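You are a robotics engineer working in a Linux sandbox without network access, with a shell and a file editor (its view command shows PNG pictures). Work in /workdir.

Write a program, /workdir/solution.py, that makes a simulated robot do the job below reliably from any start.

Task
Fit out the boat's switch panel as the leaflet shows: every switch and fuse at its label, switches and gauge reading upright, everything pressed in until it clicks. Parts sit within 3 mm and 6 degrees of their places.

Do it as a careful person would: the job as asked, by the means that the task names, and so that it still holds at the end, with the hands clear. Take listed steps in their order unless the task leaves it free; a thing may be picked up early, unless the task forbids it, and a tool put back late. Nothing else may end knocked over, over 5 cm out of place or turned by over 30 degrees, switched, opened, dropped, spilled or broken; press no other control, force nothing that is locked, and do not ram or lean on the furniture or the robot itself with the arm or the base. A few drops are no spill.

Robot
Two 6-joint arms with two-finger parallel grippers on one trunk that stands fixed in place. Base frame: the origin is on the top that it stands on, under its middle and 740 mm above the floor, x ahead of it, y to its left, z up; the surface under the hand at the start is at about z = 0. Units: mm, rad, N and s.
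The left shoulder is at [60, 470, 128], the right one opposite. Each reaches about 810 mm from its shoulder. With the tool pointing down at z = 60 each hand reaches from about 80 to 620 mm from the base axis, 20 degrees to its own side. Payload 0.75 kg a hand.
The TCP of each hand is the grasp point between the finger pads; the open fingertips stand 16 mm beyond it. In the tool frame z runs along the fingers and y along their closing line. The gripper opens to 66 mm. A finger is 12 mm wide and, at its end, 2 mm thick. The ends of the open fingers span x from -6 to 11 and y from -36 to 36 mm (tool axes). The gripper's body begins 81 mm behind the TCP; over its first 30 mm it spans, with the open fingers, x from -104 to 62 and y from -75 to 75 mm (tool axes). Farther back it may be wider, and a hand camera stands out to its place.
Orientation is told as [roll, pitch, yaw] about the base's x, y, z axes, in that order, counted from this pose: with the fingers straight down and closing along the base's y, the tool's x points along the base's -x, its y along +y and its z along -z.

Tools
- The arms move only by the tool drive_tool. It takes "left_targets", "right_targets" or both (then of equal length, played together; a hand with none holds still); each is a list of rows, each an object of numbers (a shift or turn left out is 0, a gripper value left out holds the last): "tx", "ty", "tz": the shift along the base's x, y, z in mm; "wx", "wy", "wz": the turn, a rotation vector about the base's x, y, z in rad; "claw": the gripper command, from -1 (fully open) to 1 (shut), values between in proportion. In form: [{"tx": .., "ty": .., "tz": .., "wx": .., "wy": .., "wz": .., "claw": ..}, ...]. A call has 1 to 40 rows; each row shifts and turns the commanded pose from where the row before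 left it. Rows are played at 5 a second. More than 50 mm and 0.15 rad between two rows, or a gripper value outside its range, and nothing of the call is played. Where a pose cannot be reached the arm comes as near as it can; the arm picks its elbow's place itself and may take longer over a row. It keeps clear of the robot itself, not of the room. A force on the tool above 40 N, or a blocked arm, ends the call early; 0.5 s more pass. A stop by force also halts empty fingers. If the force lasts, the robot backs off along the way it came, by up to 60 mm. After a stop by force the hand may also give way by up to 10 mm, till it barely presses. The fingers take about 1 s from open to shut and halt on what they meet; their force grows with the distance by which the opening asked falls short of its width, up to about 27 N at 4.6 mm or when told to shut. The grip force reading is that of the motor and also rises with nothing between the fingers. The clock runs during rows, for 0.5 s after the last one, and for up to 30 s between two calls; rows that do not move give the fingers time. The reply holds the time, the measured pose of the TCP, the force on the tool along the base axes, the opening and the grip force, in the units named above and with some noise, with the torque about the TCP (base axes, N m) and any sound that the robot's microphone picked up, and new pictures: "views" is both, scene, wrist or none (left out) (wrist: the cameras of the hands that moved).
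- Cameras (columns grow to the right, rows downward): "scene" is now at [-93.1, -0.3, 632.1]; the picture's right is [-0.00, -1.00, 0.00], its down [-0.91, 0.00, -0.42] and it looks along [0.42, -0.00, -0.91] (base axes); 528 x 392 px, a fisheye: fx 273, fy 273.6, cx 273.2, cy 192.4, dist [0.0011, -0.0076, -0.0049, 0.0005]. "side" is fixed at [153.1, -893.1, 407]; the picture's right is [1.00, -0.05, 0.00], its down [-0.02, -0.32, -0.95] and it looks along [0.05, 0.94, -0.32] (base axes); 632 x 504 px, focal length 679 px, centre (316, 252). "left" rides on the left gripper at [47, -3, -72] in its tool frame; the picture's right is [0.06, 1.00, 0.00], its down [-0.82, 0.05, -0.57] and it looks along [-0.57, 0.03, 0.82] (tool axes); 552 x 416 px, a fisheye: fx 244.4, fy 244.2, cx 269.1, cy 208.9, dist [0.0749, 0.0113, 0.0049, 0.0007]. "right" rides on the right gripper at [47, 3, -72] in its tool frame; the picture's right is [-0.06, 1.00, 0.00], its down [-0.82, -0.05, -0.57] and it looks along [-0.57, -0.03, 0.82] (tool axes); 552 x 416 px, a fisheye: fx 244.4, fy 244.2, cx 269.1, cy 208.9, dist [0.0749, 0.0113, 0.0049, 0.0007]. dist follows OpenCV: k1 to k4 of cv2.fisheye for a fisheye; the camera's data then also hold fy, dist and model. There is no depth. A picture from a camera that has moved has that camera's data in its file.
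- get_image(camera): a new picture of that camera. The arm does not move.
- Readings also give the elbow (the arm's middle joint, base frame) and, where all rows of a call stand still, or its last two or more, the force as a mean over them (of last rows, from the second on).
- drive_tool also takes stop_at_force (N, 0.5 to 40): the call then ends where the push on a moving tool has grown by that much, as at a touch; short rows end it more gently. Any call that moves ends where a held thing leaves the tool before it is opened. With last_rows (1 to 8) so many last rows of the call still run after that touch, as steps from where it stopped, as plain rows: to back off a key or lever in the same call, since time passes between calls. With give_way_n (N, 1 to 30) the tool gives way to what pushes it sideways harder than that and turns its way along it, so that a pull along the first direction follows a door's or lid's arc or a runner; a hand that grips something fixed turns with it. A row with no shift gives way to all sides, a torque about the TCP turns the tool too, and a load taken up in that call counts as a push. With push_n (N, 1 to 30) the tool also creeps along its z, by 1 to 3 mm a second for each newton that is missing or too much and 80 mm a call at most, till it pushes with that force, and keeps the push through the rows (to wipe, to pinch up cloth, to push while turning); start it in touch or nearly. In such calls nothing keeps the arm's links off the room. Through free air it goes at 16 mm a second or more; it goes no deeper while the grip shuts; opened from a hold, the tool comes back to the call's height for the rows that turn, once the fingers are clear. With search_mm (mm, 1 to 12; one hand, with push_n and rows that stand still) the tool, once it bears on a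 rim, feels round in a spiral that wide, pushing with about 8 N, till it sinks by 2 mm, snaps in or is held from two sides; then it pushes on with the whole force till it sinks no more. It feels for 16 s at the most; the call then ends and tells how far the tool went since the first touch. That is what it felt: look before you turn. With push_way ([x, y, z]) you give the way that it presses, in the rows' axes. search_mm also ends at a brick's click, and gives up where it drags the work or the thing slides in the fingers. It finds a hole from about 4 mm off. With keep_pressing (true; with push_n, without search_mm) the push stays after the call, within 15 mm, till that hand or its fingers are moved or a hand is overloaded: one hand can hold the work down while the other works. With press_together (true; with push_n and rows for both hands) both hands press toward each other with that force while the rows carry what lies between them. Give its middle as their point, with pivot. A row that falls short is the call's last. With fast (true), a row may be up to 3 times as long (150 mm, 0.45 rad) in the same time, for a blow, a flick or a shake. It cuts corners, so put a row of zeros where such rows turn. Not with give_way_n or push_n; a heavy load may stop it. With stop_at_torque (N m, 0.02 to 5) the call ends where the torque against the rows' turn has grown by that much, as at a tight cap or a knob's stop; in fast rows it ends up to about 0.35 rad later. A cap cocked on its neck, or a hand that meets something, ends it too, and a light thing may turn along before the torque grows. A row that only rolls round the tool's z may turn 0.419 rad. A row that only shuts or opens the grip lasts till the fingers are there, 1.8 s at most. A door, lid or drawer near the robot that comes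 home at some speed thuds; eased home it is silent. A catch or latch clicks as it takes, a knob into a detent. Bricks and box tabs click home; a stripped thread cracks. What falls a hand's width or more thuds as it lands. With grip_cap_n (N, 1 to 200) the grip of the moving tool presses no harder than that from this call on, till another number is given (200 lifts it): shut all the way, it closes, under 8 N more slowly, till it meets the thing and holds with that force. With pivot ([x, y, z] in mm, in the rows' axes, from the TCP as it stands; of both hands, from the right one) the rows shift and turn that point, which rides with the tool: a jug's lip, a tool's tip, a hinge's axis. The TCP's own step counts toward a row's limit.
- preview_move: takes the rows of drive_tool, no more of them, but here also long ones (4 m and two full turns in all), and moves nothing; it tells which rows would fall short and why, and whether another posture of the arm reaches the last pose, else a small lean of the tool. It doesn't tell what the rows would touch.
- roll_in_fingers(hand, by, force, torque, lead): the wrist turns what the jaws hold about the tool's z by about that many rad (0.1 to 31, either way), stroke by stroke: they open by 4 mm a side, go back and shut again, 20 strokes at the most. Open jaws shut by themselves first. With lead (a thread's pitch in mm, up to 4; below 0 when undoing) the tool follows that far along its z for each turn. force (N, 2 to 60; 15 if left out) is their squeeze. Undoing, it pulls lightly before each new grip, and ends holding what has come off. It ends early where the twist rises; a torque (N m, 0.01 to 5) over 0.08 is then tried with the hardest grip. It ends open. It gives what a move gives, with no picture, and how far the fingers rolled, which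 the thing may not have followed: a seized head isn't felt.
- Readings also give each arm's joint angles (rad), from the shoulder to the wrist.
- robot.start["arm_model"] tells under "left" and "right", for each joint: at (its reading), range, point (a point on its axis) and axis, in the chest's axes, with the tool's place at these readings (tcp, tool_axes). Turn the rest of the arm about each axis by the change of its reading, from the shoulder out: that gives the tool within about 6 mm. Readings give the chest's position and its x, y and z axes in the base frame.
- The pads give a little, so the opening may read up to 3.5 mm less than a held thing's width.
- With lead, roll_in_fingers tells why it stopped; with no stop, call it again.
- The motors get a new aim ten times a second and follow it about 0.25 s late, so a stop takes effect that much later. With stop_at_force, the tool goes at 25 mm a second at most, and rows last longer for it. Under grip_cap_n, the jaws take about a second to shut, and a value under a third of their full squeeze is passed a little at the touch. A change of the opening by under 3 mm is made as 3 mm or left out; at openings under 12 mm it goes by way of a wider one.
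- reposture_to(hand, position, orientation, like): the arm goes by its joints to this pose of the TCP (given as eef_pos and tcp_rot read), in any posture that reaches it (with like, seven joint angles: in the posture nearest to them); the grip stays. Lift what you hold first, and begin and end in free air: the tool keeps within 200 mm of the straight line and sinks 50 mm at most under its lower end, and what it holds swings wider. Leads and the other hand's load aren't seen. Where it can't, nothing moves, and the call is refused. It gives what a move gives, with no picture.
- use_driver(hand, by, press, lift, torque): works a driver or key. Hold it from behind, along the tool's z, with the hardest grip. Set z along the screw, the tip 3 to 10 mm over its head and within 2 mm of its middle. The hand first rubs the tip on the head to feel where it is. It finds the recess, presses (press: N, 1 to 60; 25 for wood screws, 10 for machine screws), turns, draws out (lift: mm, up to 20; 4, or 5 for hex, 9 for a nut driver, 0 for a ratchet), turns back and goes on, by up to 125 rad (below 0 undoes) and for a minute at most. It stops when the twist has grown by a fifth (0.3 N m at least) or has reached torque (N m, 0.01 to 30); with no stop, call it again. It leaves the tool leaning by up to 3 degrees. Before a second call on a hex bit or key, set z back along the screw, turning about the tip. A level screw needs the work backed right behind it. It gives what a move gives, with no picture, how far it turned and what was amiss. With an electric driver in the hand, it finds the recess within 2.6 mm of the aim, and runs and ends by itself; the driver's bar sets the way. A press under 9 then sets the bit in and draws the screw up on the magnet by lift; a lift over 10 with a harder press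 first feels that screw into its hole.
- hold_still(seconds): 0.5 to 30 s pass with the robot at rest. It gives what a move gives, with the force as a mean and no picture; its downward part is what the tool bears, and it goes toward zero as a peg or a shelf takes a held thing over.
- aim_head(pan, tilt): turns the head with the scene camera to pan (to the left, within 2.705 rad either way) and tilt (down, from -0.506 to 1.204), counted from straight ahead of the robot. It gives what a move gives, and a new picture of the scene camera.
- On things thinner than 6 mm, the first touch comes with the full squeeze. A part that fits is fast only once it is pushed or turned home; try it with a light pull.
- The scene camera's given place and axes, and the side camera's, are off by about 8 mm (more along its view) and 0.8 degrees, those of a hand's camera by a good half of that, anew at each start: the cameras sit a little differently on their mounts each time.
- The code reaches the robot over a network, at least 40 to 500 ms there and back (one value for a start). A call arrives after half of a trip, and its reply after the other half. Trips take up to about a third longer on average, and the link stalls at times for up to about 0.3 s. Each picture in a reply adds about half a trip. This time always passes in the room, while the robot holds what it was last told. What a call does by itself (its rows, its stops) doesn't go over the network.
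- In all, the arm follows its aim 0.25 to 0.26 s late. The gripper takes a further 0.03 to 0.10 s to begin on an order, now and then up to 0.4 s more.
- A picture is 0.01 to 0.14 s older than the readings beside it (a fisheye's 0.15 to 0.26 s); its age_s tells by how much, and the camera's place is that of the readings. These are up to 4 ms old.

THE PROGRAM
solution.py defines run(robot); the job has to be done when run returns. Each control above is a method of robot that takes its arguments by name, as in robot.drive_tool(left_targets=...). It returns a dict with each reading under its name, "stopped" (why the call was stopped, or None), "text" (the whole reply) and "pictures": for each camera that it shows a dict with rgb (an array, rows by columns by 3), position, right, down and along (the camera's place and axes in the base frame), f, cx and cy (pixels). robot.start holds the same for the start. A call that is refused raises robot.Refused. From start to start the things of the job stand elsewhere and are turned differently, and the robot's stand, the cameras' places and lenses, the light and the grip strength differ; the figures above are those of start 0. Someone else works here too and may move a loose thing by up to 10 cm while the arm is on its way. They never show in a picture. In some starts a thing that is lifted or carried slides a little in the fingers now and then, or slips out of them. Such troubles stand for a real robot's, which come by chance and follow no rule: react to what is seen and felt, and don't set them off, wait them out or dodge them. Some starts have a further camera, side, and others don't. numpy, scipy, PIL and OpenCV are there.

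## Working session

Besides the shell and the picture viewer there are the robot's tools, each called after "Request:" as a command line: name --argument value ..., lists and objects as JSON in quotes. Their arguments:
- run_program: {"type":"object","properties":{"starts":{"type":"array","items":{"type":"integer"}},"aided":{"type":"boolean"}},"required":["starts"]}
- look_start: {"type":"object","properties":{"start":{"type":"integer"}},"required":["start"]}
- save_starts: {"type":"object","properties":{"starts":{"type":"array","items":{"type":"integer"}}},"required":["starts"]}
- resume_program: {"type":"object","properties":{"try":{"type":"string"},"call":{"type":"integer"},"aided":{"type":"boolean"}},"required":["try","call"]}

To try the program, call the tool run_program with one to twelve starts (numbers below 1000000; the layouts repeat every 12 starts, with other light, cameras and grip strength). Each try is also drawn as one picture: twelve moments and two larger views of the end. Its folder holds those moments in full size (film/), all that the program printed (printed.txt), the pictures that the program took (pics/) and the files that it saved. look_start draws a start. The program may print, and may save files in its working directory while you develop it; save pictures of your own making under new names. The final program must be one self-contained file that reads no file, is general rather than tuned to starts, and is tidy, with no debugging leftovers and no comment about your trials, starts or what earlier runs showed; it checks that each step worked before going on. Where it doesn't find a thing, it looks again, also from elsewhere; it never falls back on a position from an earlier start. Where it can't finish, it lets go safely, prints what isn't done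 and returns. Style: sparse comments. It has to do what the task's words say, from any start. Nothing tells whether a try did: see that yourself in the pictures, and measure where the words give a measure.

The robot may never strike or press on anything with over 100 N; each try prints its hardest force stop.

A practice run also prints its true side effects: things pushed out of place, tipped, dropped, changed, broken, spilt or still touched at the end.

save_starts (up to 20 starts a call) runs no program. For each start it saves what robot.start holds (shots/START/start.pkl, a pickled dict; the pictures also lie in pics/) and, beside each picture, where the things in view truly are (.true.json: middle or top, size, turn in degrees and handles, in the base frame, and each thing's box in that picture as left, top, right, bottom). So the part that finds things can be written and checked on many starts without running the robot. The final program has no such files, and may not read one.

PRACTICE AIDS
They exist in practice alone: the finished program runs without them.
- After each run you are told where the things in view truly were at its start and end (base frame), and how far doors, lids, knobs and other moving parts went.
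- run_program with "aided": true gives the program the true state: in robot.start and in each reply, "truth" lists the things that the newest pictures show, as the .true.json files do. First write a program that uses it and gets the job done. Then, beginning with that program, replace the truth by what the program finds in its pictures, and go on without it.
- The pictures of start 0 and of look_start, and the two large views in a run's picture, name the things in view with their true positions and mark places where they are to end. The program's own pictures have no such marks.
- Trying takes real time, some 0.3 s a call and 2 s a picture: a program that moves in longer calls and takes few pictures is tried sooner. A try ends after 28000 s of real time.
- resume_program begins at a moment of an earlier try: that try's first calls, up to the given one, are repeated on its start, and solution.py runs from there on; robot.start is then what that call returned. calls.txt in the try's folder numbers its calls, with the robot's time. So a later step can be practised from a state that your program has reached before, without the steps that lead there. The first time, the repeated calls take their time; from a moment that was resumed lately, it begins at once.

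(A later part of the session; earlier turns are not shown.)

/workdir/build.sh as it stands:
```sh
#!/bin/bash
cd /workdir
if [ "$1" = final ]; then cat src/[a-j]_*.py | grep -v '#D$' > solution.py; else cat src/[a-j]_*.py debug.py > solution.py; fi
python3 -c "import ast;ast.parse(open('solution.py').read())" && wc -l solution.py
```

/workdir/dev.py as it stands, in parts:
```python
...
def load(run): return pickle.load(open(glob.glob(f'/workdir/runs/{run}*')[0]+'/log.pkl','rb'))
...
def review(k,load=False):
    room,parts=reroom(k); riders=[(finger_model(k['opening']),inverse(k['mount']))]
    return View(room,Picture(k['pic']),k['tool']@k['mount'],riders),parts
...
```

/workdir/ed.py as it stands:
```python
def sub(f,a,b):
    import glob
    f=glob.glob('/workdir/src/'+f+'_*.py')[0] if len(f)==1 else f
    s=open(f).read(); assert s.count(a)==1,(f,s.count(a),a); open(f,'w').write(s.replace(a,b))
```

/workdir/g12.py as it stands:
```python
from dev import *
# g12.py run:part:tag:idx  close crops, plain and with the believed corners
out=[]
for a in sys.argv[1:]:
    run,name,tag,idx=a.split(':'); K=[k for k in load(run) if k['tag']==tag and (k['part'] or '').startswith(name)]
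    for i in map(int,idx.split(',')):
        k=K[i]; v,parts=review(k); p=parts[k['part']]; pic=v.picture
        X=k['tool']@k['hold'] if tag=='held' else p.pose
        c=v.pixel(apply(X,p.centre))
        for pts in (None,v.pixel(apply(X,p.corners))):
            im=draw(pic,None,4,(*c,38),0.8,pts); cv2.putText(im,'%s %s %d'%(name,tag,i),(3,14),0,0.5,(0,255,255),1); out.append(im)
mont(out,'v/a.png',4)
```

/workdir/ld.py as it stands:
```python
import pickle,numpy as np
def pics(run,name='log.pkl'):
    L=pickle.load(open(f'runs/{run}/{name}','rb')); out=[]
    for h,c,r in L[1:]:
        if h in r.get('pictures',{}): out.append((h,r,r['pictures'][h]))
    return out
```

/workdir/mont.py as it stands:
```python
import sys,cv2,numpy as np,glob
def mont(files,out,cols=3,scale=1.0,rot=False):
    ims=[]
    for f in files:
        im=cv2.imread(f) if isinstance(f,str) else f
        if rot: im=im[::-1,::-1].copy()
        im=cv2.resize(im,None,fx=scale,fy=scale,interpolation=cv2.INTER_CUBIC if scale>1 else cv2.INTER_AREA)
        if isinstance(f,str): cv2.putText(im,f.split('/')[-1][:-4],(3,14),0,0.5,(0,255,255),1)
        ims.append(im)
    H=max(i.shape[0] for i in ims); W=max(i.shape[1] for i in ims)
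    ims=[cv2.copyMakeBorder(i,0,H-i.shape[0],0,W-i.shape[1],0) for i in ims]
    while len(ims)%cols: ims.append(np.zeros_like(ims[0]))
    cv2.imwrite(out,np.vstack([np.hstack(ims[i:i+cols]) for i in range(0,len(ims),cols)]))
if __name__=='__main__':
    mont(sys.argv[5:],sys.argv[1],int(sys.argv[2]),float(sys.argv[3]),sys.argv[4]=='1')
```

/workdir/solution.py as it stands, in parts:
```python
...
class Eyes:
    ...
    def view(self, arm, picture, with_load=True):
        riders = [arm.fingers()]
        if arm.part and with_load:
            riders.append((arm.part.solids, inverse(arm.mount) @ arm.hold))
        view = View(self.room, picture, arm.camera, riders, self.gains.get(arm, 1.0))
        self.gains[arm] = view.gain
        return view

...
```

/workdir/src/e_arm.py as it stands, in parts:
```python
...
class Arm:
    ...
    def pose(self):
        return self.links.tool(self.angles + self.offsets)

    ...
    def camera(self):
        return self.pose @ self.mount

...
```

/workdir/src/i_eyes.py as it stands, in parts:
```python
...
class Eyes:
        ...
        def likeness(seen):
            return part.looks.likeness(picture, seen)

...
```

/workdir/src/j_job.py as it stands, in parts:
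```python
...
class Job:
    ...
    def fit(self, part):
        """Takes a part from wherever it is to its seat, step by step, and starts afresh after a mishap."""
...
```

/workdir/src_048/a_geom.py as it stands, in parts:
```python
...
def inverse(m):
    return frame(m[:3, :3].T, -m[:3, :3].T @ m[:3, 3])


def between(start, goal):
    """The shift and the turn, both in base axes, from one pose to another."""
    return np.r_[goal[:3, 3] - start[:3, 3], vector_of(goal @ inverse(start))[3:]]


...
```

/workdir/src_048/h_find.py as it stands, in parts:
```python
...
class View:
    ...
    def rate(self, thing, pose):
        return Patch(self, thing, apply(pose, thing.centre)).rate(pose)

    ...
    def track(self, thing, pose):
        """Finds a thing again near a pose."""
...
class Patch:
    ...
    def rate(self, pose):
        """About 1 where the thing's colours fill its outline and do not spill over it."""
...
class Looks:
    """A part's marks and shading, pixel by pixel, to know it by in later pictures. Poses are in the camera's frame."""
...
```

```bash
cd /workdir && export OMP_NUM_THREADS=1 && python3 g12.py 054_start6:white:pre:2,3,4,5 054_start6:dust:pre:-1 054_start3:dust:pre:-1; cat dev.py | head -50
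```

```text
import glob,pickle,sys,json
import numpy as np
np.set_printoptions(precision=2,suppress=True,linewidth=200)
for f in sorted(glob.glob('/workdir/src/[a-i]_*.py')): exec(compile(open(f).read(),f,'exec'))
from mont import mont
from ld import pics
def draw(pic,fit=None,k=2,crop=None,g=0.7,pts=None):
    im=(255*(pic.rgb[...,::-1]/255.)**g).astype(np.uint8); im=cv2.resize(im,None,fx=k,fy=k,interpolation=cv2.INTER_CUBIC)
    for f in (fit if isinstance(fit,list) else [fit]):
        if f is None or not hasattr(f,'edges'): continue
        px=pic.project(apply(f.pose,f.edges.points))
        for p,w,w0 in zip(px,f.weight,f.edges.weight):
            cv2.circle(im,tuple(np.round(((p+.5)*k-.5)*16).astype(int)),20,(0,255,0) if w>0.3*w0 else (0,0,255),-1,cv2.LINE_AA,4)
    if pts is not None:
        for p in pts: cv2.circle(im,tuple(np.round(((p+.5)*k-.5)*16).astype(int)),20,(255,255,0),-1,cv2.LINE_AA,4)
    if crop is not None:
        (x,y),w=np.round(np.array(crop[:2])*k).astype(int),int(crop[2]*k)
        x=np.clip(x,0,im.shape[1]); y=np.clip(y,0,im.shape[0])
        im=cv2.copyMakeBorder(im,w,w,w,w,0)[y:y+2*w,x:x+2*w]
    return im[::-1,::-1].copy()
def synth(pic,scene,up,ground=(165,160,140)):
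    px=np.stack(np.meshgrid(np.arange(pic.size[0]),np.arange(pic.size[1])),-1)
    return np.clip(render(scene,pic.rays(px).reshape(-1,3),up,ground)[1],0,255).reshape(*px.shape[:2],3).astype(np.uint8)
def sample_ids(build,D,fit):
    """how each edge point moves with the dimensions: returns dict name -> (n,3) derivative"""
    def bodies(S): return [b for s in S for b in (s,*s.holes)]
    B=bodies(build(D)); P=fit.edges.points
    A=np.vstack([b.corners[b.edges[:,0]] for b in B]); Bb=np.vstack([b.corners[b.edges[:,1]] for b in B])
    ok=np.concatenate([np.full(len(b.edges),b.weight>0) for b in B])
    d=Bb-A; t=np.clip(np.einsum('nec,ec->ne',P[:,None]-A,d)/(np.sum(d*d,1)+1e-12),0,1)
    dist=np.linalg.norm(P[:,None]-A-t[...,None]*d,axis=2)+(~ok)*9; e=dist.argmin(1); t=t[np.arange(len(P)),e]
    return e,t
def edge_table(S):
    B=[b for s in S for b in (s,*s.holes)]
    return np.vstack([b.corners[b.edges[:,0]] for b in B]),np.vstack([b.corners[b.edges[:,1]] for b in B])
def bundle(build,D,free,views,iters=4,sig=3.0,verbose=True,reaches=(4,3)):
    """views: list of dict(pic,pose,cov,guess,others,up); updates D and poses"""
    for it in range(iters):
        S=build(D); A0,B0=edge_table(S); dT={}
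        for n in free:
            A1,B1=edge_table(build({**D,n:D[n]+0.02})); dT[n]=((A1-A0)/0.02,(B1-B0)/0.02)
        H=np.eye(len(free))/sig**2; g=np.zeros(len(free)); Q=[]; R=[]
        for v in views:
            f=Fit(v['pic'],S,v.get('guess',v['pose']),v['cov'],v.get('others',()),v.get('up'),reaches=reaches,start=v['pose'],**({'ground':v['ground']} if 'ground' in v else {})); v['pose']=f.pose; v['fit']=f; Q.append(f.quality)
            if not hasattr(f,'edges'): continue
            E=f.edges; e,t=sample_ids(build,D,f); base=E.offsets(f.pose)
            Jp=np.array([(E.offsets(f.pose@pose_of(d))-base)/d.sum() for d in np.diag([0.05]*3+[0.001]*3)]).T
            Jd=[]
            for n in free:
                dp=dT[n][0][e]*(1-t[:,None])+dT[n][1][e]*t[:,None]
```

View /workdir/v/a.png

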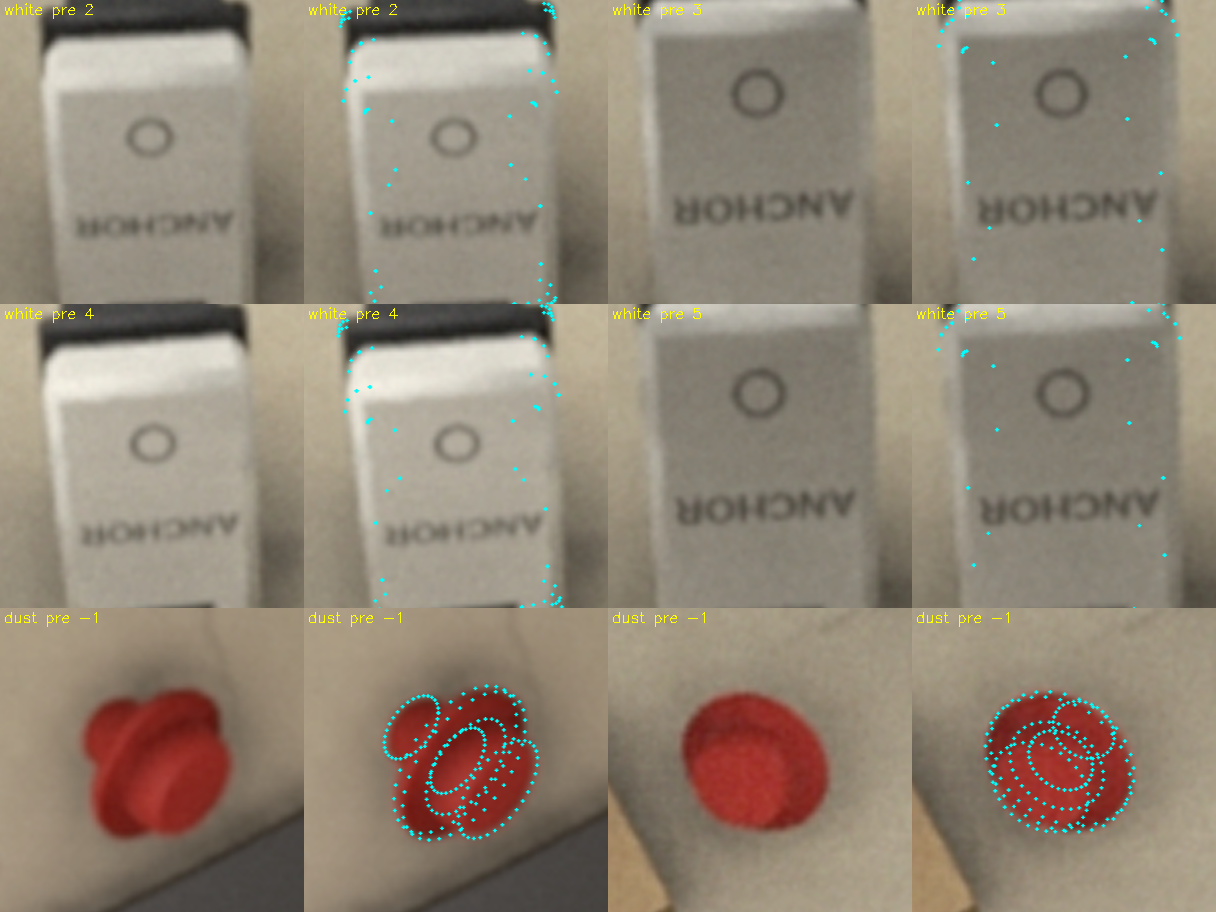

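```bash
cd /workdir && export OMP_NUM_THREADS=1 && cat > t9.py <<'E'
from dev import *
K=[k for k in load('054_start6') if k['tag']=='pre' and (k['part'] or '').startswith('white')]
looks=None
for i,k in enumerate(K[:10]):
    v,parts=review(k); p=parts[k['part']]
    f=v.fit(p,p.pose); tr=v.track(p,p.pose)
    like=None if looks is None else [round(float(looks.likeness(v.picture,x)),2) for x in (inverse(v.camera)@p.pose,f.pose)]
    print(i,'dist %.0f'%np.linalg.norm(f.pose[:3,3]),'rate %.2f'%v.rate(p,p.pose),'track %.2f'%tr[0],'edges q %.2f sup %d'%(f.quality,f.support),np.round(between(p.pose,v.camera@f.pose),2),like)
    if tr[0]>0.42: looks=Looks(v,p,inverse(v.camera)@p.pose)
E
python3 t9.py
```

```text
0 dist 165 rate 0.72 track 0.73 edges q 0.87 sup 114 [ 0.    0.08 -0.14  0.    0.    0.  ] None
1 dist 135 rate 0.70 track 0.70 edges q 0.86 sup 116 [ 0.01  0.07 -0.12  0.    0.   -0.  ] [0.98, 0.98]
2 dist 144 rate 0.53 track 0.54 edges q 0.59 sup 41 [ 0.04 -0.05 -0.06 -0.    0.   -0.  ] [0.15, 0.15]
3 dist 127 rate -1.00 track -1.10 edges q 0.56 sup 39 [-1.48  0.7  -0.59  0.02  0.03 -0.02] [0.6, 0.78]
4 dist 144 rate 0.50 track 0.51 edges q 0.62 sup 44 [-0.05 -0.2  -0.07 -0.01  0.   -0.  ] [0.98, 0.98]
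5 dist 127 rate -1.10 track -1.00 edges q 0.56 sup 43 [-0.17 -0.45 -0.05 -0.    0.   -0.02] [0.77, 0.76]
6 dist 144 rate 0.55 track 0.53 edges q 0.64 sup 44 [ 0.   -0.19 -0.08 -0.01  0.   -0.  ] [0.98, 0.98]
7 dist 118 rate 0.52 track 0.54 edges q 0.65 sup 44 [-0.02 -0.17  0.11 -0.01  0.    0.  ] [0.53, 0.53]
8 dist 124 rate -1.07 track -1.30 edges q 0.50 sup 37 [-1.7   0.48 -0.78  0.02  0.04 -0.02] [0.4, 0.55]
9 dist 145 rate -1.06 track 0.09 edges q 0.05 sup 5 [ 2.25  0.25 -0.38  0.02  0.01 -0.06] [-0.01, 0.01]
```

```bash
cd /workdir && cat > patches/p62.py <<'E'
from ed import sub
sub('i','''        if score < 0.55:  # where its colours deceive, its edges may still show it unmoved
            fit = view.fit(part, part.pose)
            score, pose = (0.55, view.camera @ fit.pose) if fit.quality > 0.6 else (score, pose)
''','''        if score < 0.55:  # where its colours deceive, its edges and marks may still show it unmoved
            fit = view.fit(part, part.pose)
            familiar = part.looks is not None and part.looks.likeness(view.picture, fit.pose) > 0.5
            score, pose = (0.55, view.camera @ fit.pose) if fit.quality > 0.6 - 0.15 * familiar else (score, pose)
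''')
E
PYTHONPATH=. python3 patches/p62.py && ./build.sh final && awk 'length>120' solution.py; grep -n '^ *log(\|keep(\|#D\|traceback\|sys\.\|open(' solution.py; python3 -m pyflakes solution.py 2>&1 | head; cp solution.py cand_064.py; rm -rf src_064; cp -r src src_064; cat chk.py
```

```text
1957 solution.py
python3.13: No module named pyflakes
import sys,glob
for d in sorted(glob.glob(f'/workdir/runs/{sys.argv[1]}*')): print(d.split('/')[-1],open(d+'/printed.txt').read().strip().replace('\n',' | ')[:300])
```

Request:
run_program --starts '[612,613,614,615,616,617,618,619,620,621,622,623]'

```text
start 612: the program ran to its end; ended at 940 s after 604 calls; force stops 0; side effects: none; picture: runs/064_start612/film.png
truly, at the start (base frame, mm): red rocker switch middle [89.0, 114.0, 18.0], turned -53.0 degrees; white rocker switch middle [100.0, 169.0, 18.0], turned -85.0 degrees; blue rocker switch middle [118.0, 238.0, 18.0], turned -56.0 degrees; green rocker switch middle [321.0, 84.0, 18.0], turned -105.0 degrees; yellow rocker switch middle [329.0, 135.0, 18.0], turned -108.0 degrees; orange fuse middle [214.0, -266.0, 17.0], turned -94.0 degrees; purple fuse middle [281.0, -271.0, 17.0], turned -94.0 degrees; red fuse middle [146.0, -262.0, 17.0], turned -94.0 degrees; yellow fuse middle [248.0, -269.0, 17.0], turned -94.0 degrees; blue fuse middle [180.0, -264.0, 17.0], turned -94.0 degrees; volt gauge middle [164.0, -344.0, 17.0], turned -104.0 degrees; power outlet middle [223.0, -339.0, 20.0], turned -101.0 degrees; rubber dust cap middle [336.0, -349.0, 12.0], turned -66.0 degrees; fuse stand middle [214.0, -266.0, 7.0], turned -4.0 degrees; motor rotor middle [235.0, -840.0, 50.0], turned -80.0 degrees
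truly, at the end (base frame, mm): red rocker switch middle [225.0, 72.0, 46.0], turned -90.0 degrees; white rocker switch middle [225.0, 30.0, 46.0], turned -90.0 degrees; blue rocker switch middle [225.0, -12.0, 46.0], turned -90.0 degrees; green rocker switch middle [225.0, -54.0, 46.0], turned -90.0 degrees; yellow rocker switch middle [225.0, -96.0, 46.0], turned -90.0 degrees; orange fuse middle [183.0, 72.0, 59.0], turned -90.0 degrees; purple fuse middle [183.0, 30.0, 59.0], turned -90.0 degrees; red fuse middle [183.0, -12.0, 59.0], turned -90.0 degrees; yellow fuse middle [183.0, -54.0, 59.0], turned -90.0 degrees; blue fuse middle [183.0, -96.0, 59.0], turned -90.0 degrees; volt gauge middle [244.0, -148.0, 41.0], turned -89.0 degrees; power outlet middle [186.0, -148.0, 38.0], turned 114.0 degrees; rubber dust cap middle [186.0, -148.0, 61.0], turned -81.0 degrees; fuse stand middle [215.0, -265.0, 7.0], turned -5.0 degrees; motor rotor middle [235.0, -840.0, 50.0], turned -80.0 degrees
The panel is fitted out.

start 613: the program ran to its end; ended at 933 s after 589 calls; force stops 0; side effects: none; picture: runs/064_start613/film.png
truly, at the start (base frame, mm): red rocker switch middle [134.0, 267.0, 18.0], turned -124.0 degrees; white rocker switch middle [40.0, 123.0, 18.0], turned -74.0 degrees; blue rocker switch middle [241.0, 224.0, 18.0], turned -105.0 degrees; green rocker switch middle [215.0, 166.0, 18.0], turned -108.0 degrees; yellow rocker switch middle [316.0, 211.0, 18.0], turned -112.0 degrees; orange fuse middle [197.0, -246.0, 17.0], turned -96.0 degrees; purple fuse middle [265.0, -253.0, 17.0], turned -96.0 degrees; red fuse middle [129.0, -239.0, 17.0], turned -96.0 degrees; yellow fuse middle [231.0, -250.0,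 17.0], turned -96.0 degrees; blue fuse middle [163.0, -243.0, 17.0], turned -96.0 degrees; volt gauge middle [46.0, -306.0, 17.0], turned -98.0 degrees; power outlet middle [162.0, -354.0, 20.0], turned -84.0 degrees; rubber dust cap middle [246.0, -346.0, 12.0], turned -97.0 degrees; switch panel leaflet middle [486.0, -136.0, 133.0], turned -74.0 degrees; fuse stand middle [197.0, -246.0, 7.0], turned -6.0 degrees
truly, at the end (base frame, mm): red rocker switch middle [225.0, 72.0, 46.0], turned -90.0 degrees; white rocker switch middle [225.0, 30.0, 46.0], turned -90.0 degrees; blue rocker switch middle [225.0, -12.0, 46.0], turned -90.0 degrees; green rocker switch middle [225.0, -54.0, 46.0], turned -90.0 degrees; yellow rocker switch middle [225.0, -96.0, 46.0], turned -90.0 degrees; orange fuse middle [183.0, 72.0, 59.0], turned -90.0 degrees; purple fuse middle [183.0, 30.0, 59.0], turned -90.0 degrees; red fuse middle [183.0, -12.0, 59.0], turned -90.0 degrees; yellow fuse middle [183.0, -54.0, 59.0], turned -90.0 degrees; blue fuse middle [183.0, -96.0, 59.0], turned -90.0 degrees; volt gauge middle [244.0, -148.0, 41.0], turned -90.0 degrees; power outlet middle [186.0, -148.0, 38.0], turned 62.0 degrees; rubber dust cap middle [186.0, -148.0, 61.0], turned -52.0 degrees; fuse stand middle [197.0, -246.0, 7.0], turned -6.0 degrees; switch panel leaflet middle [486.0, -136.0, 133.0], turned -74.0 degrees; motor rotor middle [235.0, -840.0, 50.0], turned -80.0 degrees
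Trying again: the fingers have missed the green switch.
The panel is fitted out.

start 614: the program ran to its end; ended at 1178 s after 741 calls; force stops 1, the hardest at 40 N; side effects: none; picture: runs/064_start614/film.png
truly, at the start (base frame, mm): red rocker switch middle [162.0, 300.0, 18.0], turned -124.0 degrees; white rocker switch middle [90.0, 181.0, 18.0], turned -69.0 degrees; blue rocker switch middle [169.0, 203.0, 18.0], turned -62.0 degrees; green rocker switch middle [357.0, 109.0, 18.0], turned -88.0 degrees; yellow rocker switch middle [300.0, 186.0, 18.0], turned -94.0 degrees; orange fuse middle [347.0, -171.0, 17.0], turned -76.0 degrees; purple fuse middle [413.0, -155.0, 17.0], turned -76.0 degrees; red fuse middle [281.0, -188.0, 17.0], turned -76.0 degrees; yellow fuse middle [380.0, -163.0, 17.0], turned -76.0 degrees; blue fuse middle [314.0, -180.0, 17.0], turned -76.0 degrees; volt gauge middle [195.0, -316.0, 17.0], turned -107.0 degrees; power outlet middle [174.0, -234.0, 20.0], turned -122.0 degrees; rubber dust cap middle [437.0, -301.0, 12.0], turned -60.0 degrees; fuse stand middle [347.0, -172.0, 7.0], turned 14.0 degrees; switch panel leaflet middle [601.0, 56.0, 133.0], turned -93.0 degrees
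truly, at the end (base frame, mm): red rocker switch middle [275.0, 122.0, 46.0], turned -90.0 degrees; white rocker switch middle [275.0, 80.0, 46.0], turned -90.0 degrees; blue rocker switch middle [275.0, 38.0, 46.0], turned -90.0 degrees; green rocker switch middle [275.0, -4.0, 46.0], turned -90.0 degrees; yellow rocker switch middle [275.0, -46.0, 46.0], turned -90.0 degrees; orange fuse middle [233.0, 122.0, 59.0], turned -90.0 degrees; purple fuse middle [233.0, 80.0, 59.0], turned -89.0 degrees; red fuse middle [233.0, 38.0, 59.0], turned -90.0 degrees; yellow fuse middle [233.0, -4.0, 59.0], turned -90.0 degrees; blue fuse middle [233.0, -46.0, 59.0], turned -90.0 degrees; volt gauge middle [294.0, -98.0, 41.0], turned -90.0 degrees; power outlet middle [236.0, -98.0, 38.0], turned -62.0 degrees; rubber dust cap middle [236.0, -98.0, 61.0], turned 29.0 degrees; fuse stand middle [355.0, -170.0, 7.0], turned 13.0 degrees; motor rotor middle [285.0, -790.0, 50.0], turned -80.0 degrees; rotor holder middle [285.0, -820.0, 10.0], turned -90.0 degrees
Trying again: the fingers have missed the dust cap.
The panel is fitted out.

start 615: the program ran to its end; ended at 1036 s after 629 calls; force stops 0; side effects: none; picture: runs/064_start615/film.png
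truly, at the start (base frame, mm): red rocker switch middle [35.0, 196.0, 18.0], turned -93.0 degrees; white rocker switch middle [-3.0, 147.0, 18.0], turned -69.0 degrees; blue rocker switch middle [143.0, 278.0, 18.0], turned -93.0 degrees; green rocker switch middle [118.0, 223.0, 18.0], turned -86.0 degrees; yellow rocker switch middle [273.0, 129.0, 18.0], turned -113.0 degrees; orange fuse middle [189.0, -191.0, 17.0], turned -93.0 degrees; purple fuse middle [257.0, -194.0, 17.0], turned -93.0 degrees; red fuse middle [121.0, -188.0, 17.0], turned -93.0 degrees; yellow fuse middle [223.0, -192.0, 17.0], turned -93.0 degrees; blue fuse middle [155.0, -189.0, 17.0], turned -93.0 degrees; volt gauge middle [46.0, -222.0, 17.0], turned -58.0 degrees; power outlet middle [100.0, -312.0, 20.0], turned -78.0 degrees; rubber dust cap middle [260.0, -280.0, 12.0], turned -87.0 degrees; switch panel leaflet middle [467.0, -39.0, 133.0], turned -90.0 degrees; fuse stand middle [189.0, -191.0, 7.0], turned -3.0 degrees
truly, at the end (base frame, mm): red rocker switch middle [175.0, 122.0, 46.0], turned -90.0 degrees; white rocker switch middle [175.0, 80.0, 46.0], turned -90.0 degrees; blue rocker switch middle [175.0, 38.0, 46.0], turned -90.0 degrees; green rocker switch middle [175.0, -4.0, 46.0], turned -90.0 degrees; yellow rocker switch middle [175.0, -46.0, 46.0], turned -90.0 degrees; orange fuse middle [133.0, 122.0, 59.0], turned -90.0 degrees; purple fuse middle [133.0, 80.0, 59.0], turned -90.0 degrees; red fuse middle [133.0, 38.0, 59.0], turned -90.0 degrees; yellow fuse middle [133.0, -4.0, 59.0], turned -91.0 degrees; blue fuse middle [133.0, -46.0, 59.0], turned -91.0 degrees; volt gauge middle [194.0, -98.0, 41.0], turned -90.0 degrees; power outlet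 middle [136.0, -98.0, 38.0], turned 38.0 degrees; rubber dust cap middle [136.0, -98.0, 61.0], turned -149.0 degrees; fuse stand middle [188.0, -192.0, 7.0], turned -2.0 degrees; motor rotor middle [185.0, -790.0, 50.0], turned -80.0 degrees; rotor holder middle [185.0, -820.0, 10.0], turned -90.0 degrees
The panel is fitted out.

start 616: the program ran to its end; ended at 1348 s after 715 calls; force stops 0; side effects: none; picture: runs/064_start616/film.png
truly, at the start (base frame, mm): red rocker switch middle [62.0, 230.0, 18.0], turned -123.0 degrees; white rocker switch middle [73.0, 99.0, 18.0], turned -129.0 degrees; blue rocker switch middle [301.0, 117.0, 18.0], turned -80.0 degrees; green rocker switch middle [204.0, 139.0, 18.0], turned -85.0 degrees; yellow rocker switch middle [384.0, 163.0, 18.0], turned -98.0 degrees; orange fuse middle [275.0, -236.0, 17.0], turned -93.0 degrees; purple fuse middle [343.0, -239.0, 17.0], turned -93.0 degrees; red fuse middle [207.0, -232.0, 17.0], turned -93.0 degrees; yellow fuse middle [309.0, -237.0, 17.0], turned -93.0 degrees; blue fuse middle [241.0, -234.0, 17.0], turned -93.0 degrees; volt gauge middle [42.0, -247.0, 17.0], turned -49.0 degrees; power outlet middle [156.0, -345.0, 17.0], turned -51.0 degrees; rubber dust cap middle [415.0, -318.0, 12.0], turned -99.0 degrees; fuse stand middle [275.0, -236.0, 7.0], turned -3.0 degrees; switch panel leaflet middle [545.0, 29.0, 133.0], turned -96.0 degrees
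truly, at the end (base frame, mm): red rocker switch middle [225.0, 72.0, 46.0], turned -90.0 degrees; white rocker switch middle [225.0, 30.0, 46.0], turned -90.0 degrees; blue rocker switch middle [225.0, -12.0, 46.0], turned -90.0 degrees; green rocker switch middle [225.0, -54.0, 46.0], turned -90.0 degrees; yellow rocker switch middle [225.0, -96.0, 46.0], turned -90.0 degrees; orange fuse middle [183.0, 72.0, 59.0], turned -90.0 degrees; purple fuse middle [183.0, 30.0, 59.0], turned -90.0 degrees; red fuse middle [183.0, -12.0, 59.0], turned -90.0 degrees; yellow fuse middle [183.0, -54.0, 59.0], turned -90.0 degrees; blue fuse middle [183.0, -96.0, 59.0], turned -90.0 degrees; volt gauge middle [244.0, -148.0, 41.0], turned -90.0 degrees; power outlet middle [186.0, -148.0, 38.0], turned 60.0 degrees; rubber dust cap middle [186.0, -148.0, 61.0], turned 52.0 degrees; fuse stand middle [277.0, -234.0, 7.0], turned -3.0 degrees; motor rotor middle [235.0, -840.0, 50.0], turned -80.0 degrees
Trying again: the outlet is not seen twice in one place.
The panel is fitted out.

start 617: the program ran to its end; ended at 1011 s after 578 calls; force stops 0; side effects: none; picture: runs/064_start617/film.png
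truly, at the start (base frame, mm): red rocker switch middle [47.0, 262.0, 18.0], turned -85.0 degrees; white rocker switch middle [0.0, 216.0, 18.0], turned -99.0 degrees; blue rocker switch middle [156.0, 317.0, 18.0], turned -88.0 degrees; green rocker switch middle [118.0, 211.0, 18.0], turned -113.0 degrees; yellow rocker switch middle [304.0, 216.0, 18.0], turned -74.0 degrees; orange fuse middle [158.0, -201.0, 17.0], turned -90.0 degrees; purple fuse middle [226.0, -201.0, 17.0], turned -90.0 degrees; red fuse middle [90.0, -201.0, 17.0], turned -90.0 degrees; yellow fuse middle [192.0, -201.0, 17.0], turned -90.0 degrees; blue fuse middle [124.0, -201.0, 17.0], turned -90.0 degrees; volt gauge middle [-6.0, -164.0, 17.0], turned -116.0 degrees; power outlet middle [84.0, -320.0, 20.0], turned -96.0 degrees; rubber dust cap middle [204.0, -306.0, 12.0], turned -117.0 degrees; switch panel leaflet middle [448.0, -77.0, 133.0], turned -80.0 degrees; fuse stand middle [158.0, -201.0, 7.0], turned 0.0 degrees
truly, at the end (base frame, mm): red rocker switch middle [175.0, 122.0, 46.0], turned -90.0 degrees; white rocker switch middle [175.0, 80.0, 46.0], turned -90.0 degrees; blue rocker switch middle [175.0, 38.0, 46.0], turned -90.0 degrees; green rocker switch middle [175.0, -4.0, 46.0], turned -90.0 degrees; yellow rocker switch middle [175.0, -46.0, 46.0], turned -90.0 degrees; orange fuse middle [133.0, 122.0, 59.0], turned -90.0 degrees; purple fuse middle [133.0, 80.0, 59.0], turned -90.0 degrees; red fuse middle [133.0, 38.0, 59.0], turned -90.0 degrees; yellow fuse middle [133.0, -4.0, 59.0], turned -90.0 degrees; blue fuse middle [133.0, -46.0, 59.0], turned -90.0 degrees; volt gauge middle [194.0, -98.0, 41.0], turned -90.0 degrees; power outlet middle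 [136.0, -98.0, 38.0], turned 85.0 degrees; rubber dust cap middle [136.0, -98.0, 61.0], turned -28.0 degrees; fuse stand middle [159.0, -201.0, 7.0], turned 0.0 degrees; motor rotor middle [185.0, -790.0, 50.0], turned -80.0 degrees; switch panel leaflet middle [448.0, -77.0, 133.0], turned -80.0 degrees
The panel is fitted out.

start 618: the program ran to its end; ended at 935 s after 643 calls; force stops 0; side effects: none; picture: runs/064_start618/film.png
truly, at the start (base frame, mm): red rocker switch middle [291.0, -181.0, 18.0], turned 69.0 degrees; white rocker switch middle [214.0, -262.0, 18.0], turned 69.0 degrees; blue rocker switch middle [67.0, -305.0, 18.0], turned 83.0 degrees; green rocker switch middle [220.0, -199.0, 18.0], turned 110.0 degrees; yellow rocker switch middle [3.0, -138.0, 18.0], turned 111.0 degrees; orange fuse middle [221.0, 201.0, 17.0], turned 82.0 degrees; purple fuse middle [154.0, 210.0, 17.0], turned 82.0 degrees; red fuse middle [289.0, 192.0, 17.0], turned 82.0 degrees; yellow fuse middle [188.0, 206.0, 17.0], turned 82.0 degrees; blue fuse middle [255.0, 196.0, 17.0], turned 82.0 degrees; volt gauge middle [78.0, 225.0, 17.0], turned 135.0 degrees; power outlet middle [163.0, 285.0, 20.0], turned 61.0 degrees; rubber dust cap middle [10.0, 252.0, 12.0], turned 60.0 degrees; fuse stand middle [221.0, 201.0, 7.0], turned 172.0 degrees
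truly, at the end (base frame, mm): red rocker switch middle [125.0, -122.0, 46.0], turned 90.0 degrees; white rocker switch middle [125.0, -80.0, 46.0], turned 90.0 degrees; blue rocker switch middle [125.0, -38.0, 46.0], turned 90.0 degrees; green rocker switch middle [125.0, 4.0, 46.0], turned 90.0 degrees; yellow rocker switch middle [125.0, 46.0, 46.0], turned 90.0 degrees; orange fuse middle [167.0, -122.0, 59.0], turned 90.0 degrees; purple fuse middle [167.0, -80.0, 59.0], turned 90.0 degrees; red fuse middle [167.0, -38.0, 59.0], turned 90.0 degrees; yellow fuse middle [167.0, 4.0, 59.0], turned 91.0 degrees; blue fuse middle [167.0, 46.0, 59.0], turned 90.0 degrees; volt gauge middle [106.0, 98.0, 41.0], turned 89.0 degrees; power outlet middle [164.0, 98.0, 38.0], turned 32.0 degrees; rubber dust cap middle [164.0, 98.0, 61.0], turned 60.0 degrees; fuse stand middle [223.0, 199.0, 7.0], turned 172.0 degrees; motor rotor middle [115.0, 790.0, 50.0], turned 100.0 degrees
The panel is fitted out.

start 619: the program ran to its end; ended at 879 s after 563 calls; force stops 0; side effects: none; picture: runs/064_start619/film.png
truly, at the start (base frame, mm): red rocker switch middle [43.0, 233.0, 18.0], turned -108.0 degrees; white rocker switch middle [134.0, 162.0, 18.0], turned -94.0 degrees; blue rocker switch middle [320.0, 93.0, 18.0], turned -101.0 degrees; green rocker switch middle [319.0, 40.0, 18.0], turned -55.0 degrees; yellow rocker switch middle [261.0, 218.0, 18.0], turned -79.0 degrees; orange fuse middle [210.0, -258.0, 17.0], turned -85.0 degrees; purple fuse middle [278.0, -252.0, 17.0], turned -85.0 degrees; red fuse middle [142.0, -263.0, 17.0], turned -85.0 degrees; yellow fuse middle [244.0, -255.0, 17.0], turned -85.0 degrees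; blue fuse middle [176.0, -260.0, 17.0], turned -85.0 degrees; volt gauge middle [54.0, -236.0, 17.0], turned -112.0 degrees; power outlet middle [209.0, -327.0, 20.0], turned -84.0 degrees; rubber dust cap middle [275.0, -387.0, 12.0], turned -98.0 degrees; switch panel leaflet middle [504.0, -170.0, 133.0], turned -103.0 degrees; fuse stand middle [210.0, -258.0, 7.0], turned 5.0 degrees
truly, at the end (base frame, mm): red rocker switch middle [225.0, 72.0, 46.0], turned -90.0 degrees; white rocker switch middle [225.0, 30.0, 46.0], turned -90.0 degrees; blue rocker switch middle [225.0, -12.0, 46.0], turned -90.0 degrees; green rocker switch middle [225.0, -54.0, 46.0], turned -90.0 degrees; yellow rocker switch middle [225.0, -96.0, 46.0], turned -90.0 degrees; orange fuse middle [183.0, 72.0, 59.0], turned -90.0 degrees; purple fuse middle [183.0, 30.0, 59.0], turned -90.0 degrees; red fuse middle [183.0, -12.0, 59.0], turned -90.0 degrees; yellow fuse middle [183.0, -54.0, 59.0], turned -90.0 degrees; blue fuse middle [183.0, -96.0, 59.0], turned -91.0 degrees; volt gauge middle [244.0, -148.0, 41.0], turned -91.0 degrees; power outlet middle [186.0, -148.0, 38.0], turned 17.0 degrees; rubber dust cap middle [186.0, -148.0, 61.0], turned 98.0 degrees; fuse stand middle [213.0, -258.0, 7.0], turned 5.0 degrees; switch panel leaflet middle [504.0, -170.0, 133.0], turned -103.0 degrees; motor rotor middle [235.0, -840.0, 50.0], turned -80.0 degrees
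The panel is fitted out.

start 620: the program ran to its end; ended at 1069 s after 553 calls; force stops 0; side effects: none; picture: runs/064_start620/film.png
truly, at the start (base frame, mm): red rocker switch middle [24.0, 207.0, 18.0], turned -68.0 degrees; white rocker switch middle [23.0, 146.0, 18.0], turned -94.0 degrees; blue rocker switch middle [107.0, 245.0, 18.0], turned -109.0 degrees; green rocker switch middle [185.0, 216.0, 18.0], turned -108.0 degrees; yellow rocker switch middle [294.0, 97.0, 18.0], turned -57.0 degrees; orange fuse middle [207.0, -195.0, 17.0], turned -99.0 degrees; purple fuse middle [274.0, -206.0, 17.0], turned -99.0 degrees; red fuse middle [140.0, -184.0, 17.0], turned -99.0 degrees; yellow fuse middle [240.0, -200.0, 17.0], turned -99.0 degrees; blue fuse middle [173.0, -189.0, 17.0], turned -99.0 degrees; volt gauge middle [61.0, -169.0, 17.0], turned -70.0 degrees; power outlet middle [54.0, -269.0, 20.0], turned -62.0 degrees; rubber dust cap middle [136.0, -333.0, 12.0], turned -95.0 degrees; switch panel leaflet middle [497.0, -37.0, 133.0], turned -97.0 degrees; fuse stand middle [207.0, -195.0, 7.0], turned -9.0 degrees
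truly, at the end (base frame, mm): red rocker switch middle [175.0, 122.0, 46.0], turned -90.0 degrees; white rocker switch middle [175.0, 80.0, 46.0], turned -90.0 degrees; blue rocker switch middle [175.0, 38.0, 46.0], turned -90.0 degrees; green rocker switch middle [175.0, -4.0, 46.0], turned -90.0 degrees; yellow rocker switch middle [175.0, -46.0, 46.0], turned -90.0 degrees; orange fuse middle [133.0, 122.0, 59.0], turned -90.0 degrees; purple fuse middle [133.0, 80.0, 59.0], turned -90.0 degrees; red fuse middle [133.0, 38.0, 59.0], turned -90.0 degrees; yellow fuse middle [133.0, -4.0, 59.0], turned -91.0 degrees; blue fuse middle [133.0, -46.0, 59.0], turned -91.0 degrees; volt gauge middle [194.0, -98.0, 41.0], turned -90.0 degrees; power outlet middle [136.0, -98.0, 38.0], turned 43.0 degrees; rubber dust cap middle [136.0, -98.0, 61.0], turned -109.0 degrees; fuse stand middle [209.0, -194.0, 7.0], turned -9.0 degrees; motor rotor middle [185.0, -790.0, 50.0], turned -80.0 degrees; rotor holder middle [185.0, -820.0, 10.0], turned -90.0 degrees
The panel is fitted out.

start 621: the program ran to its end; ended at 842 s after 566 calls; force stops 0; side effects: none; picture: runs/064_start621/film.png
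truly, at the start (base frame, mm): red rocker switch middle [190.0, -283.0, 18.0], turned 91.0 degrees; white rocker switch middle [305.0, -112.0, 18.0], turned 109.0 degrees; blue rocker switch middle [180.0, -233.0, 18.0], turned 122.0 degrees; green rocker switch middle [229.0, -107.0, 18.0], turned 103.0 degrees; yellow rocker switch middle [87.0, -226.0, 18.0], turned 63.0 degrees; orange fuse middle [174.0, 188.0, 17.0], turned 96.0 degrees; purple fuse middle [106.0, 181.0, 17.0], turned 96.0 degrees; red fuse middle [241.0, 195.0, 17.0], turned 96.0 degrees; yellow fuse middle [140.0, 185.0, 17.0], turned 96.0 degrees; blue fuse middle [208.0, 192.0, 17.0], turned 96.0 degrees; volt gauge middle [200.0, 267.0, 17.0], turned 64.0 degrees; power outlet middle [-5.0, 226.0, 20.0], turned 124.0 degrees; rubber dust cap middle [85.0, 267.0, 12.0], turned 70.0 degrees; fuse stand middle [174.0, 188.0, 7.0], turned -174.0 degrees
truly, at the end (base frame, mm): red rocker switch middle [125.0, -122.0, 46.0], turned 90.0 degrees; white rocker switch middle [125.0, -80.0, 46.0], turned 90.0 degrees; blue rocker switch middle [125.0, -38.0, 46.0], turned 90.0 degrees; green rocker switch middle [125.0, 4.0, 46.0], turned 90.0 degrees; yellow rocker switch middle [125.0, 46.0, 46.0], turned 90.0 degrees; orange fuse middle [167.0, -122.0, 59.0], turned 90.0 degrees; purple fuse middle [167.0, -80.0, 59.0], turned 90.0 degrees; red fuse middle [167.0, -38.0, 59.0], turned 90.0 degrees; yellow fuse middle [167.0, 4.0, 59.0], turned 90.0 degrees; blue fuse middle [167.0, 46.0, 59.0], turned 90.0 degrees; volt gauge middle [106.0, 98.0, 41.0], turned 90.0 degrees; power outlet middle [164.0, 98.0, 38.0], turned -101.0 degrees; rubber dust cap middle [164.0, 98.0, 61.0],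 turned -6.0 degrees; fuse stand middle [175.0, 189.0, 7.0], turned -174.0 degrees; motor rotor middle [115.0, 790.0, 50.0], turned 100.0 degrees
The panel is fitted out.

start 622: the program ran to its end; ended at 1075 s after 625 calls; force stops 0; side effects: none; picture: runs/064_start622/film.png
truly, at the start (base frame, mm): red rocker switch middle [69.0, 167.0, 18.0], turned -110.0 degrees; white rocker switch middle [175.0, 201.0, 18.0], turned -71.0 degrees; blue rocker switch middle [300.0, 231.0, 18.0], turned -90.0 degrees; green rocker switch middle [245.0, 152.0, 18.0], turned -60.0 degrees; yellow rocker switch middle [312.0, 129.0, 18.0], turned -121.0 degrees; orange fuse middle [143.0, -234.0, 17.0], turned -99.0 degrees; purple fuse middle [210.0, -244.0, 17.0], turned -99.0 degrees; red fuse middle [76.0, -223.0, 17.0], turned -99.0 degrees; yellow fuse middle [177.0, -239.0, 17.0], turned -99.0 degrees; blue fuse middle [109.0, -229.0, 17.0], turned -99.0 degrees; volt gauge middle [173.0, -336.0, 17.0], turned -75.0 degrees; power outlet middle [299.0, -260.0, 20.0], turned -114.0 degrees; rubber dust cap middle [312.0, -347.0, 12.0], turned -104.0 degrees; fuse stand middle [143.0, -234.0, 7.0], turned -9.0 degrees; switch panel leaflet middle [513.0, -105.0, 133.0], turned -79.0 degrees
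truly, at the end (base frame, mm): red rocker switch middle [225.0, 72.0, 46.0], turned -90.0 degrees; white rocker switch middle [225.0, 30.0, 46.0], turned -90.0 degrees; blue rocker switch middle [225.0, -12.0, 46.0], turned -90.0 degrees; green rocker switch middle [225.0, -54.0, 46.0], turned -90.0 degrees; yellow rocker switch middle [225.0, -96.0, 46.0], turned -90.0 degrees; orange fuse middle [183.0, 72.0, 59.0], turned -90.0 degrees; purple fuse middle [183.0, 30.0, 59.0], turned -90.0 degrees; red fuse middle [183.0, -12.0, 59.0], turned -89.0 degrees; yellow fuse middle [183.0, -54.0, 59.0], turned -89.0 degrees; blue fuse middle [183.0, -96.0, 59.0], turned -90.0 degrees; volt gauge middle [244.0, -148.0, 41.0], turned -90.0 degrees; power outlet middle [186.0, -148.0, 38.0], turned 83.0 degrees; rubber dust cap middle [186.0, -148.0, 61.0], turned 108.0 degrees; fuse stand middle [145.0, -233.0, 7.0], turned -9.0 degrees; switch panel leaflet middle [513.0, -105.0, 133.0], turned -79.0 degrees; motor rotor middle [235.0, -840.0, 50.0], turned -80.0 degrees
The panel is fitted out.

start 623: the program ran to its end; ended at 988 s after 605 calls; force stops 0; side effects: none; picture: runs/064_start623/film.png
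truly, at the start (base frame, mm): red rocker switch middle [49.0, 226.0, 18.0], turned -94.0 degrees; white rocker switch middle [162.0, 168.0, 18.0], turned -107.0 degrees; blue rocker switch middle [309.0, 226.0, 18.0], turned -124.0 degrees; green rocker switch middle [320.0, 76.0, 18.0], turned -89.0 degrees; yellow rocker switch middle [407.0, 134.0, 18.0], turned -85.0 degrees; orange fuse middle [217.0, -239.0, 17.0], turned -95.0 degrees; purple fuse middle [285.0, -246.0, 17.0], turned -95.0 degrees; red fuse middle [150.0, -233.0, 17.0], turned -95.0 degrees; yellow fuse middle [251.0, -243.0, 17.0], turned -95.0 degrees; blue fuse middle [183.0, -236.0, 17.0], turned -95.0 degrees; volt gauge middle [131.0, -325.0, 17.0], turned -65.0 degrees; power outlet middle [210.0, -378.0, 20.0], turned -95.0 degrees; rubber dust cap middle [321.0, -307.0, 12.0], turned -106.0 degrees; switch panel leaflet middle [510.0, -170.0, 133.0], turned -104.0 degrees; fuse stand middle [217.0, -239.0, 7.0], turned -5.0 degrees
truly, at the end (base frame, mm): red rocker switch middle [225.0, 72.0, 46.0], turned -90.0 degrees; white rocker switch middle [225.0, 30.0, 46.0], turned -90.0 degrees; blue rocker switch middle [225.0, -12.0, 46.0], turned -90.0 degrees; green rocker switch middle [225.0, -54.0, 46.0], turned -90.0 degrees; yellow rocker switch middle [225.0, -96.0, 46.0], turned -90.0 degrees; orange fuse middle [183.0, 72.0, 59.0], turned -90.0 degrees; purple fuse middle [183.0, 30.0, 59.0], turned -90.0 degrees; red fuse middle [183.0, -12.0, 59.0], turned -90.0 degrees; yellow fuse middle [183.0, -54.0, 59.0], turned -91.0 degrees; blue fuse middle [183.0, -96.0, 59.0], turned -90.0 degrees; volt gauge middle [244.0, -148.0, 41.0], turned -90.0 degrees; power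 outlet middle [186.0, -148.0, 38.0], turned 129.0 degrees; rubber dust cap middle [186.0, -148.0, 61.0], turned -92.0 degrees; fuse stand middle [217.0, -240.0, 7.0], turned -5.0 degrees; switch panel leaflet middle [510.0, -170.0, 133.0], turned -104.0 degrees; motor rotor middle [235.0, -840.0, 50.0], turned -80.0 degrees
The panel is fitted out.
```

```bash
cd /workdir && cmp solution.py cand_064.py && cmp solution.py runs/064_start623/solution.py && echo same && python3 chk.py 064; for s in 613 614 616; do echo "-- $s"; grep -v 'drive_tool\|preview' runs/064_start$s/calls.txt | tr '\n' ';'; echo; ls runs/064_start$s/pics | grep png | sed 's/.png//' | tr '\n' ' '; echo; done
```

```text
same
064_start612 The panel is fitted out.
064_start613 Trying again: the fingers have missed the green switch. | The panel is fitted out.
064_start614 Trying again: the fingers have missed the dust cap. | The panel is fitted out.
064_start615 The panel is fitted out.
064_start616 Trying again: the outlet is not seen twice in one place. | The panel is fitted out.
064_start617 The panel is fitted out.
064_start618 The panel is fitted out.
064_start619 The panel is fitted out.
064_start620 The panel is fitted out.
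064_start621 The panel is fitted out.
064_start622 The panel is fitted out.
064_start623 The panel is fitted out.
-- 613
1 1.0 s reposture_to;2 1.8 s reposture_to;7 12.2 s aim_head;8 15.8 s aim_head;46 96.2 s aim_head;47 98.5 s aim_head;183 323.8 s aim_head;
000_left 000_right 000_scene 000_side 005_left 007_right 008_scene 009_scene 012_left 016_left 020_left 024_left 028_left 032_left 038_right 041_right 045_right 049_right 053_right 058_scene 059_scene 065_left 073_left 080_left 091_left 105_left 111_left 118_left 124_left 131_left 144_left 150_left 159_left 162_left 175_left 191_left 196_left 205_left 208_left 214_scene 219_left 226_left 229_left 237_left 263_left 269_left 278_left 281_left 289_left 309_left 314_right 319_right 324_right 329_right 337_right 354_right 359_right 366_right 369_right 378_right 397_right 402_right 409_right 415_right 421_right 435_right 440_right 445_right 448_right 453_right 471_right 476_right 481_right 484_right 489_right 509_right 514_right 519_right 523_right 531_right 548_right 554_right 561_right 564_right 570_right 593_right 598_right 603_right 608_right 616_right 636_right 
-- 614
1 0.9 s reposture_to;2 1.7 s reposture_to;7 12.6 s aim_head;8 16.2 s aim_head;43 93.9 s aim_head;44 96.3 s aim_head;269 451.8 s reposture_to;692 1098.7 s aim_head;
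000_left 000_right 000_scene 000_side 005_left 007_right 009_scene 010_scene 013_left 017_left 021_left 025_left 029_left 036_right 040_right 044_right 048_right 052_right 057_scene 058_scene 064_left 072_left 080_left 089_left 111_left 117_left 123_left 129_left 138_left 163_left 168_left 174_left 181_left 187_left 213_left 219_left 226_left 228_left 237_left 256_left 261_left 267_left 272_left 277_left 305_left 310_right 316_right 326_right 330_right 339_right 356_right 381_right 413_right 418_right 426_right 428_right 438_right 472_right 477_right 485_right 491_right 496_right 523_right 529_right 535_right 543_right 548_right 581_right 586_right 592_right 601_right 608_right 637_right 642_right 651_right 657_right 666_right 684_right 689_right 698_right 700_right 708_right 720_right 726_right 735_right 743_right 748_scene 753_right 760_right 768_right 776_right 795_right 
-- 616
1 1.1 s reposture_to;2 2.1 s reposture_to;7 14.5 s aim_head;8 18.5 s aim_head;43 105.2 s aim_head;44 107.8 s aim_head;601 1117.1 s aim_head;
000_left 000_right 000_scene 000_side 005_left 007_right 009_scene 010_scene 013_left 017_left 021_left 025_left 029_left 036_right 040_right 044_right 048_right 052_right 057_scene 058_scene 064_left 074_left 078_left 086_left 124_left 130_left 137_left 141_left 147_left 182_left 188_left 193_left 198_left 205_left 226_left 232_left 237_left 242_left 249_left 268_left 274_left 279_left 287_left 293_left 324_left 328_right 333_right 341_right 343_right 349_right 372_right 378_right 385_right 388_right 396_right 430_right 435_right 442_right 445_right 451_right 465_right 471_right 476_right 484_right 489_right 512_right 517_right 522_right 526_right 531_right 542_right 547_right 553_right 561_right 570_right 585_right 590_right 598_right 602_right 605_right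 613_right 618_right 623_right 630_right 637_right 643_right 649_right 655_scene 660_right 666_right 672_right 675_right 680_right 686_right 695_right 698_right 704_right 729_right 734_right 739_right 741_right 746_right 769_right 
```

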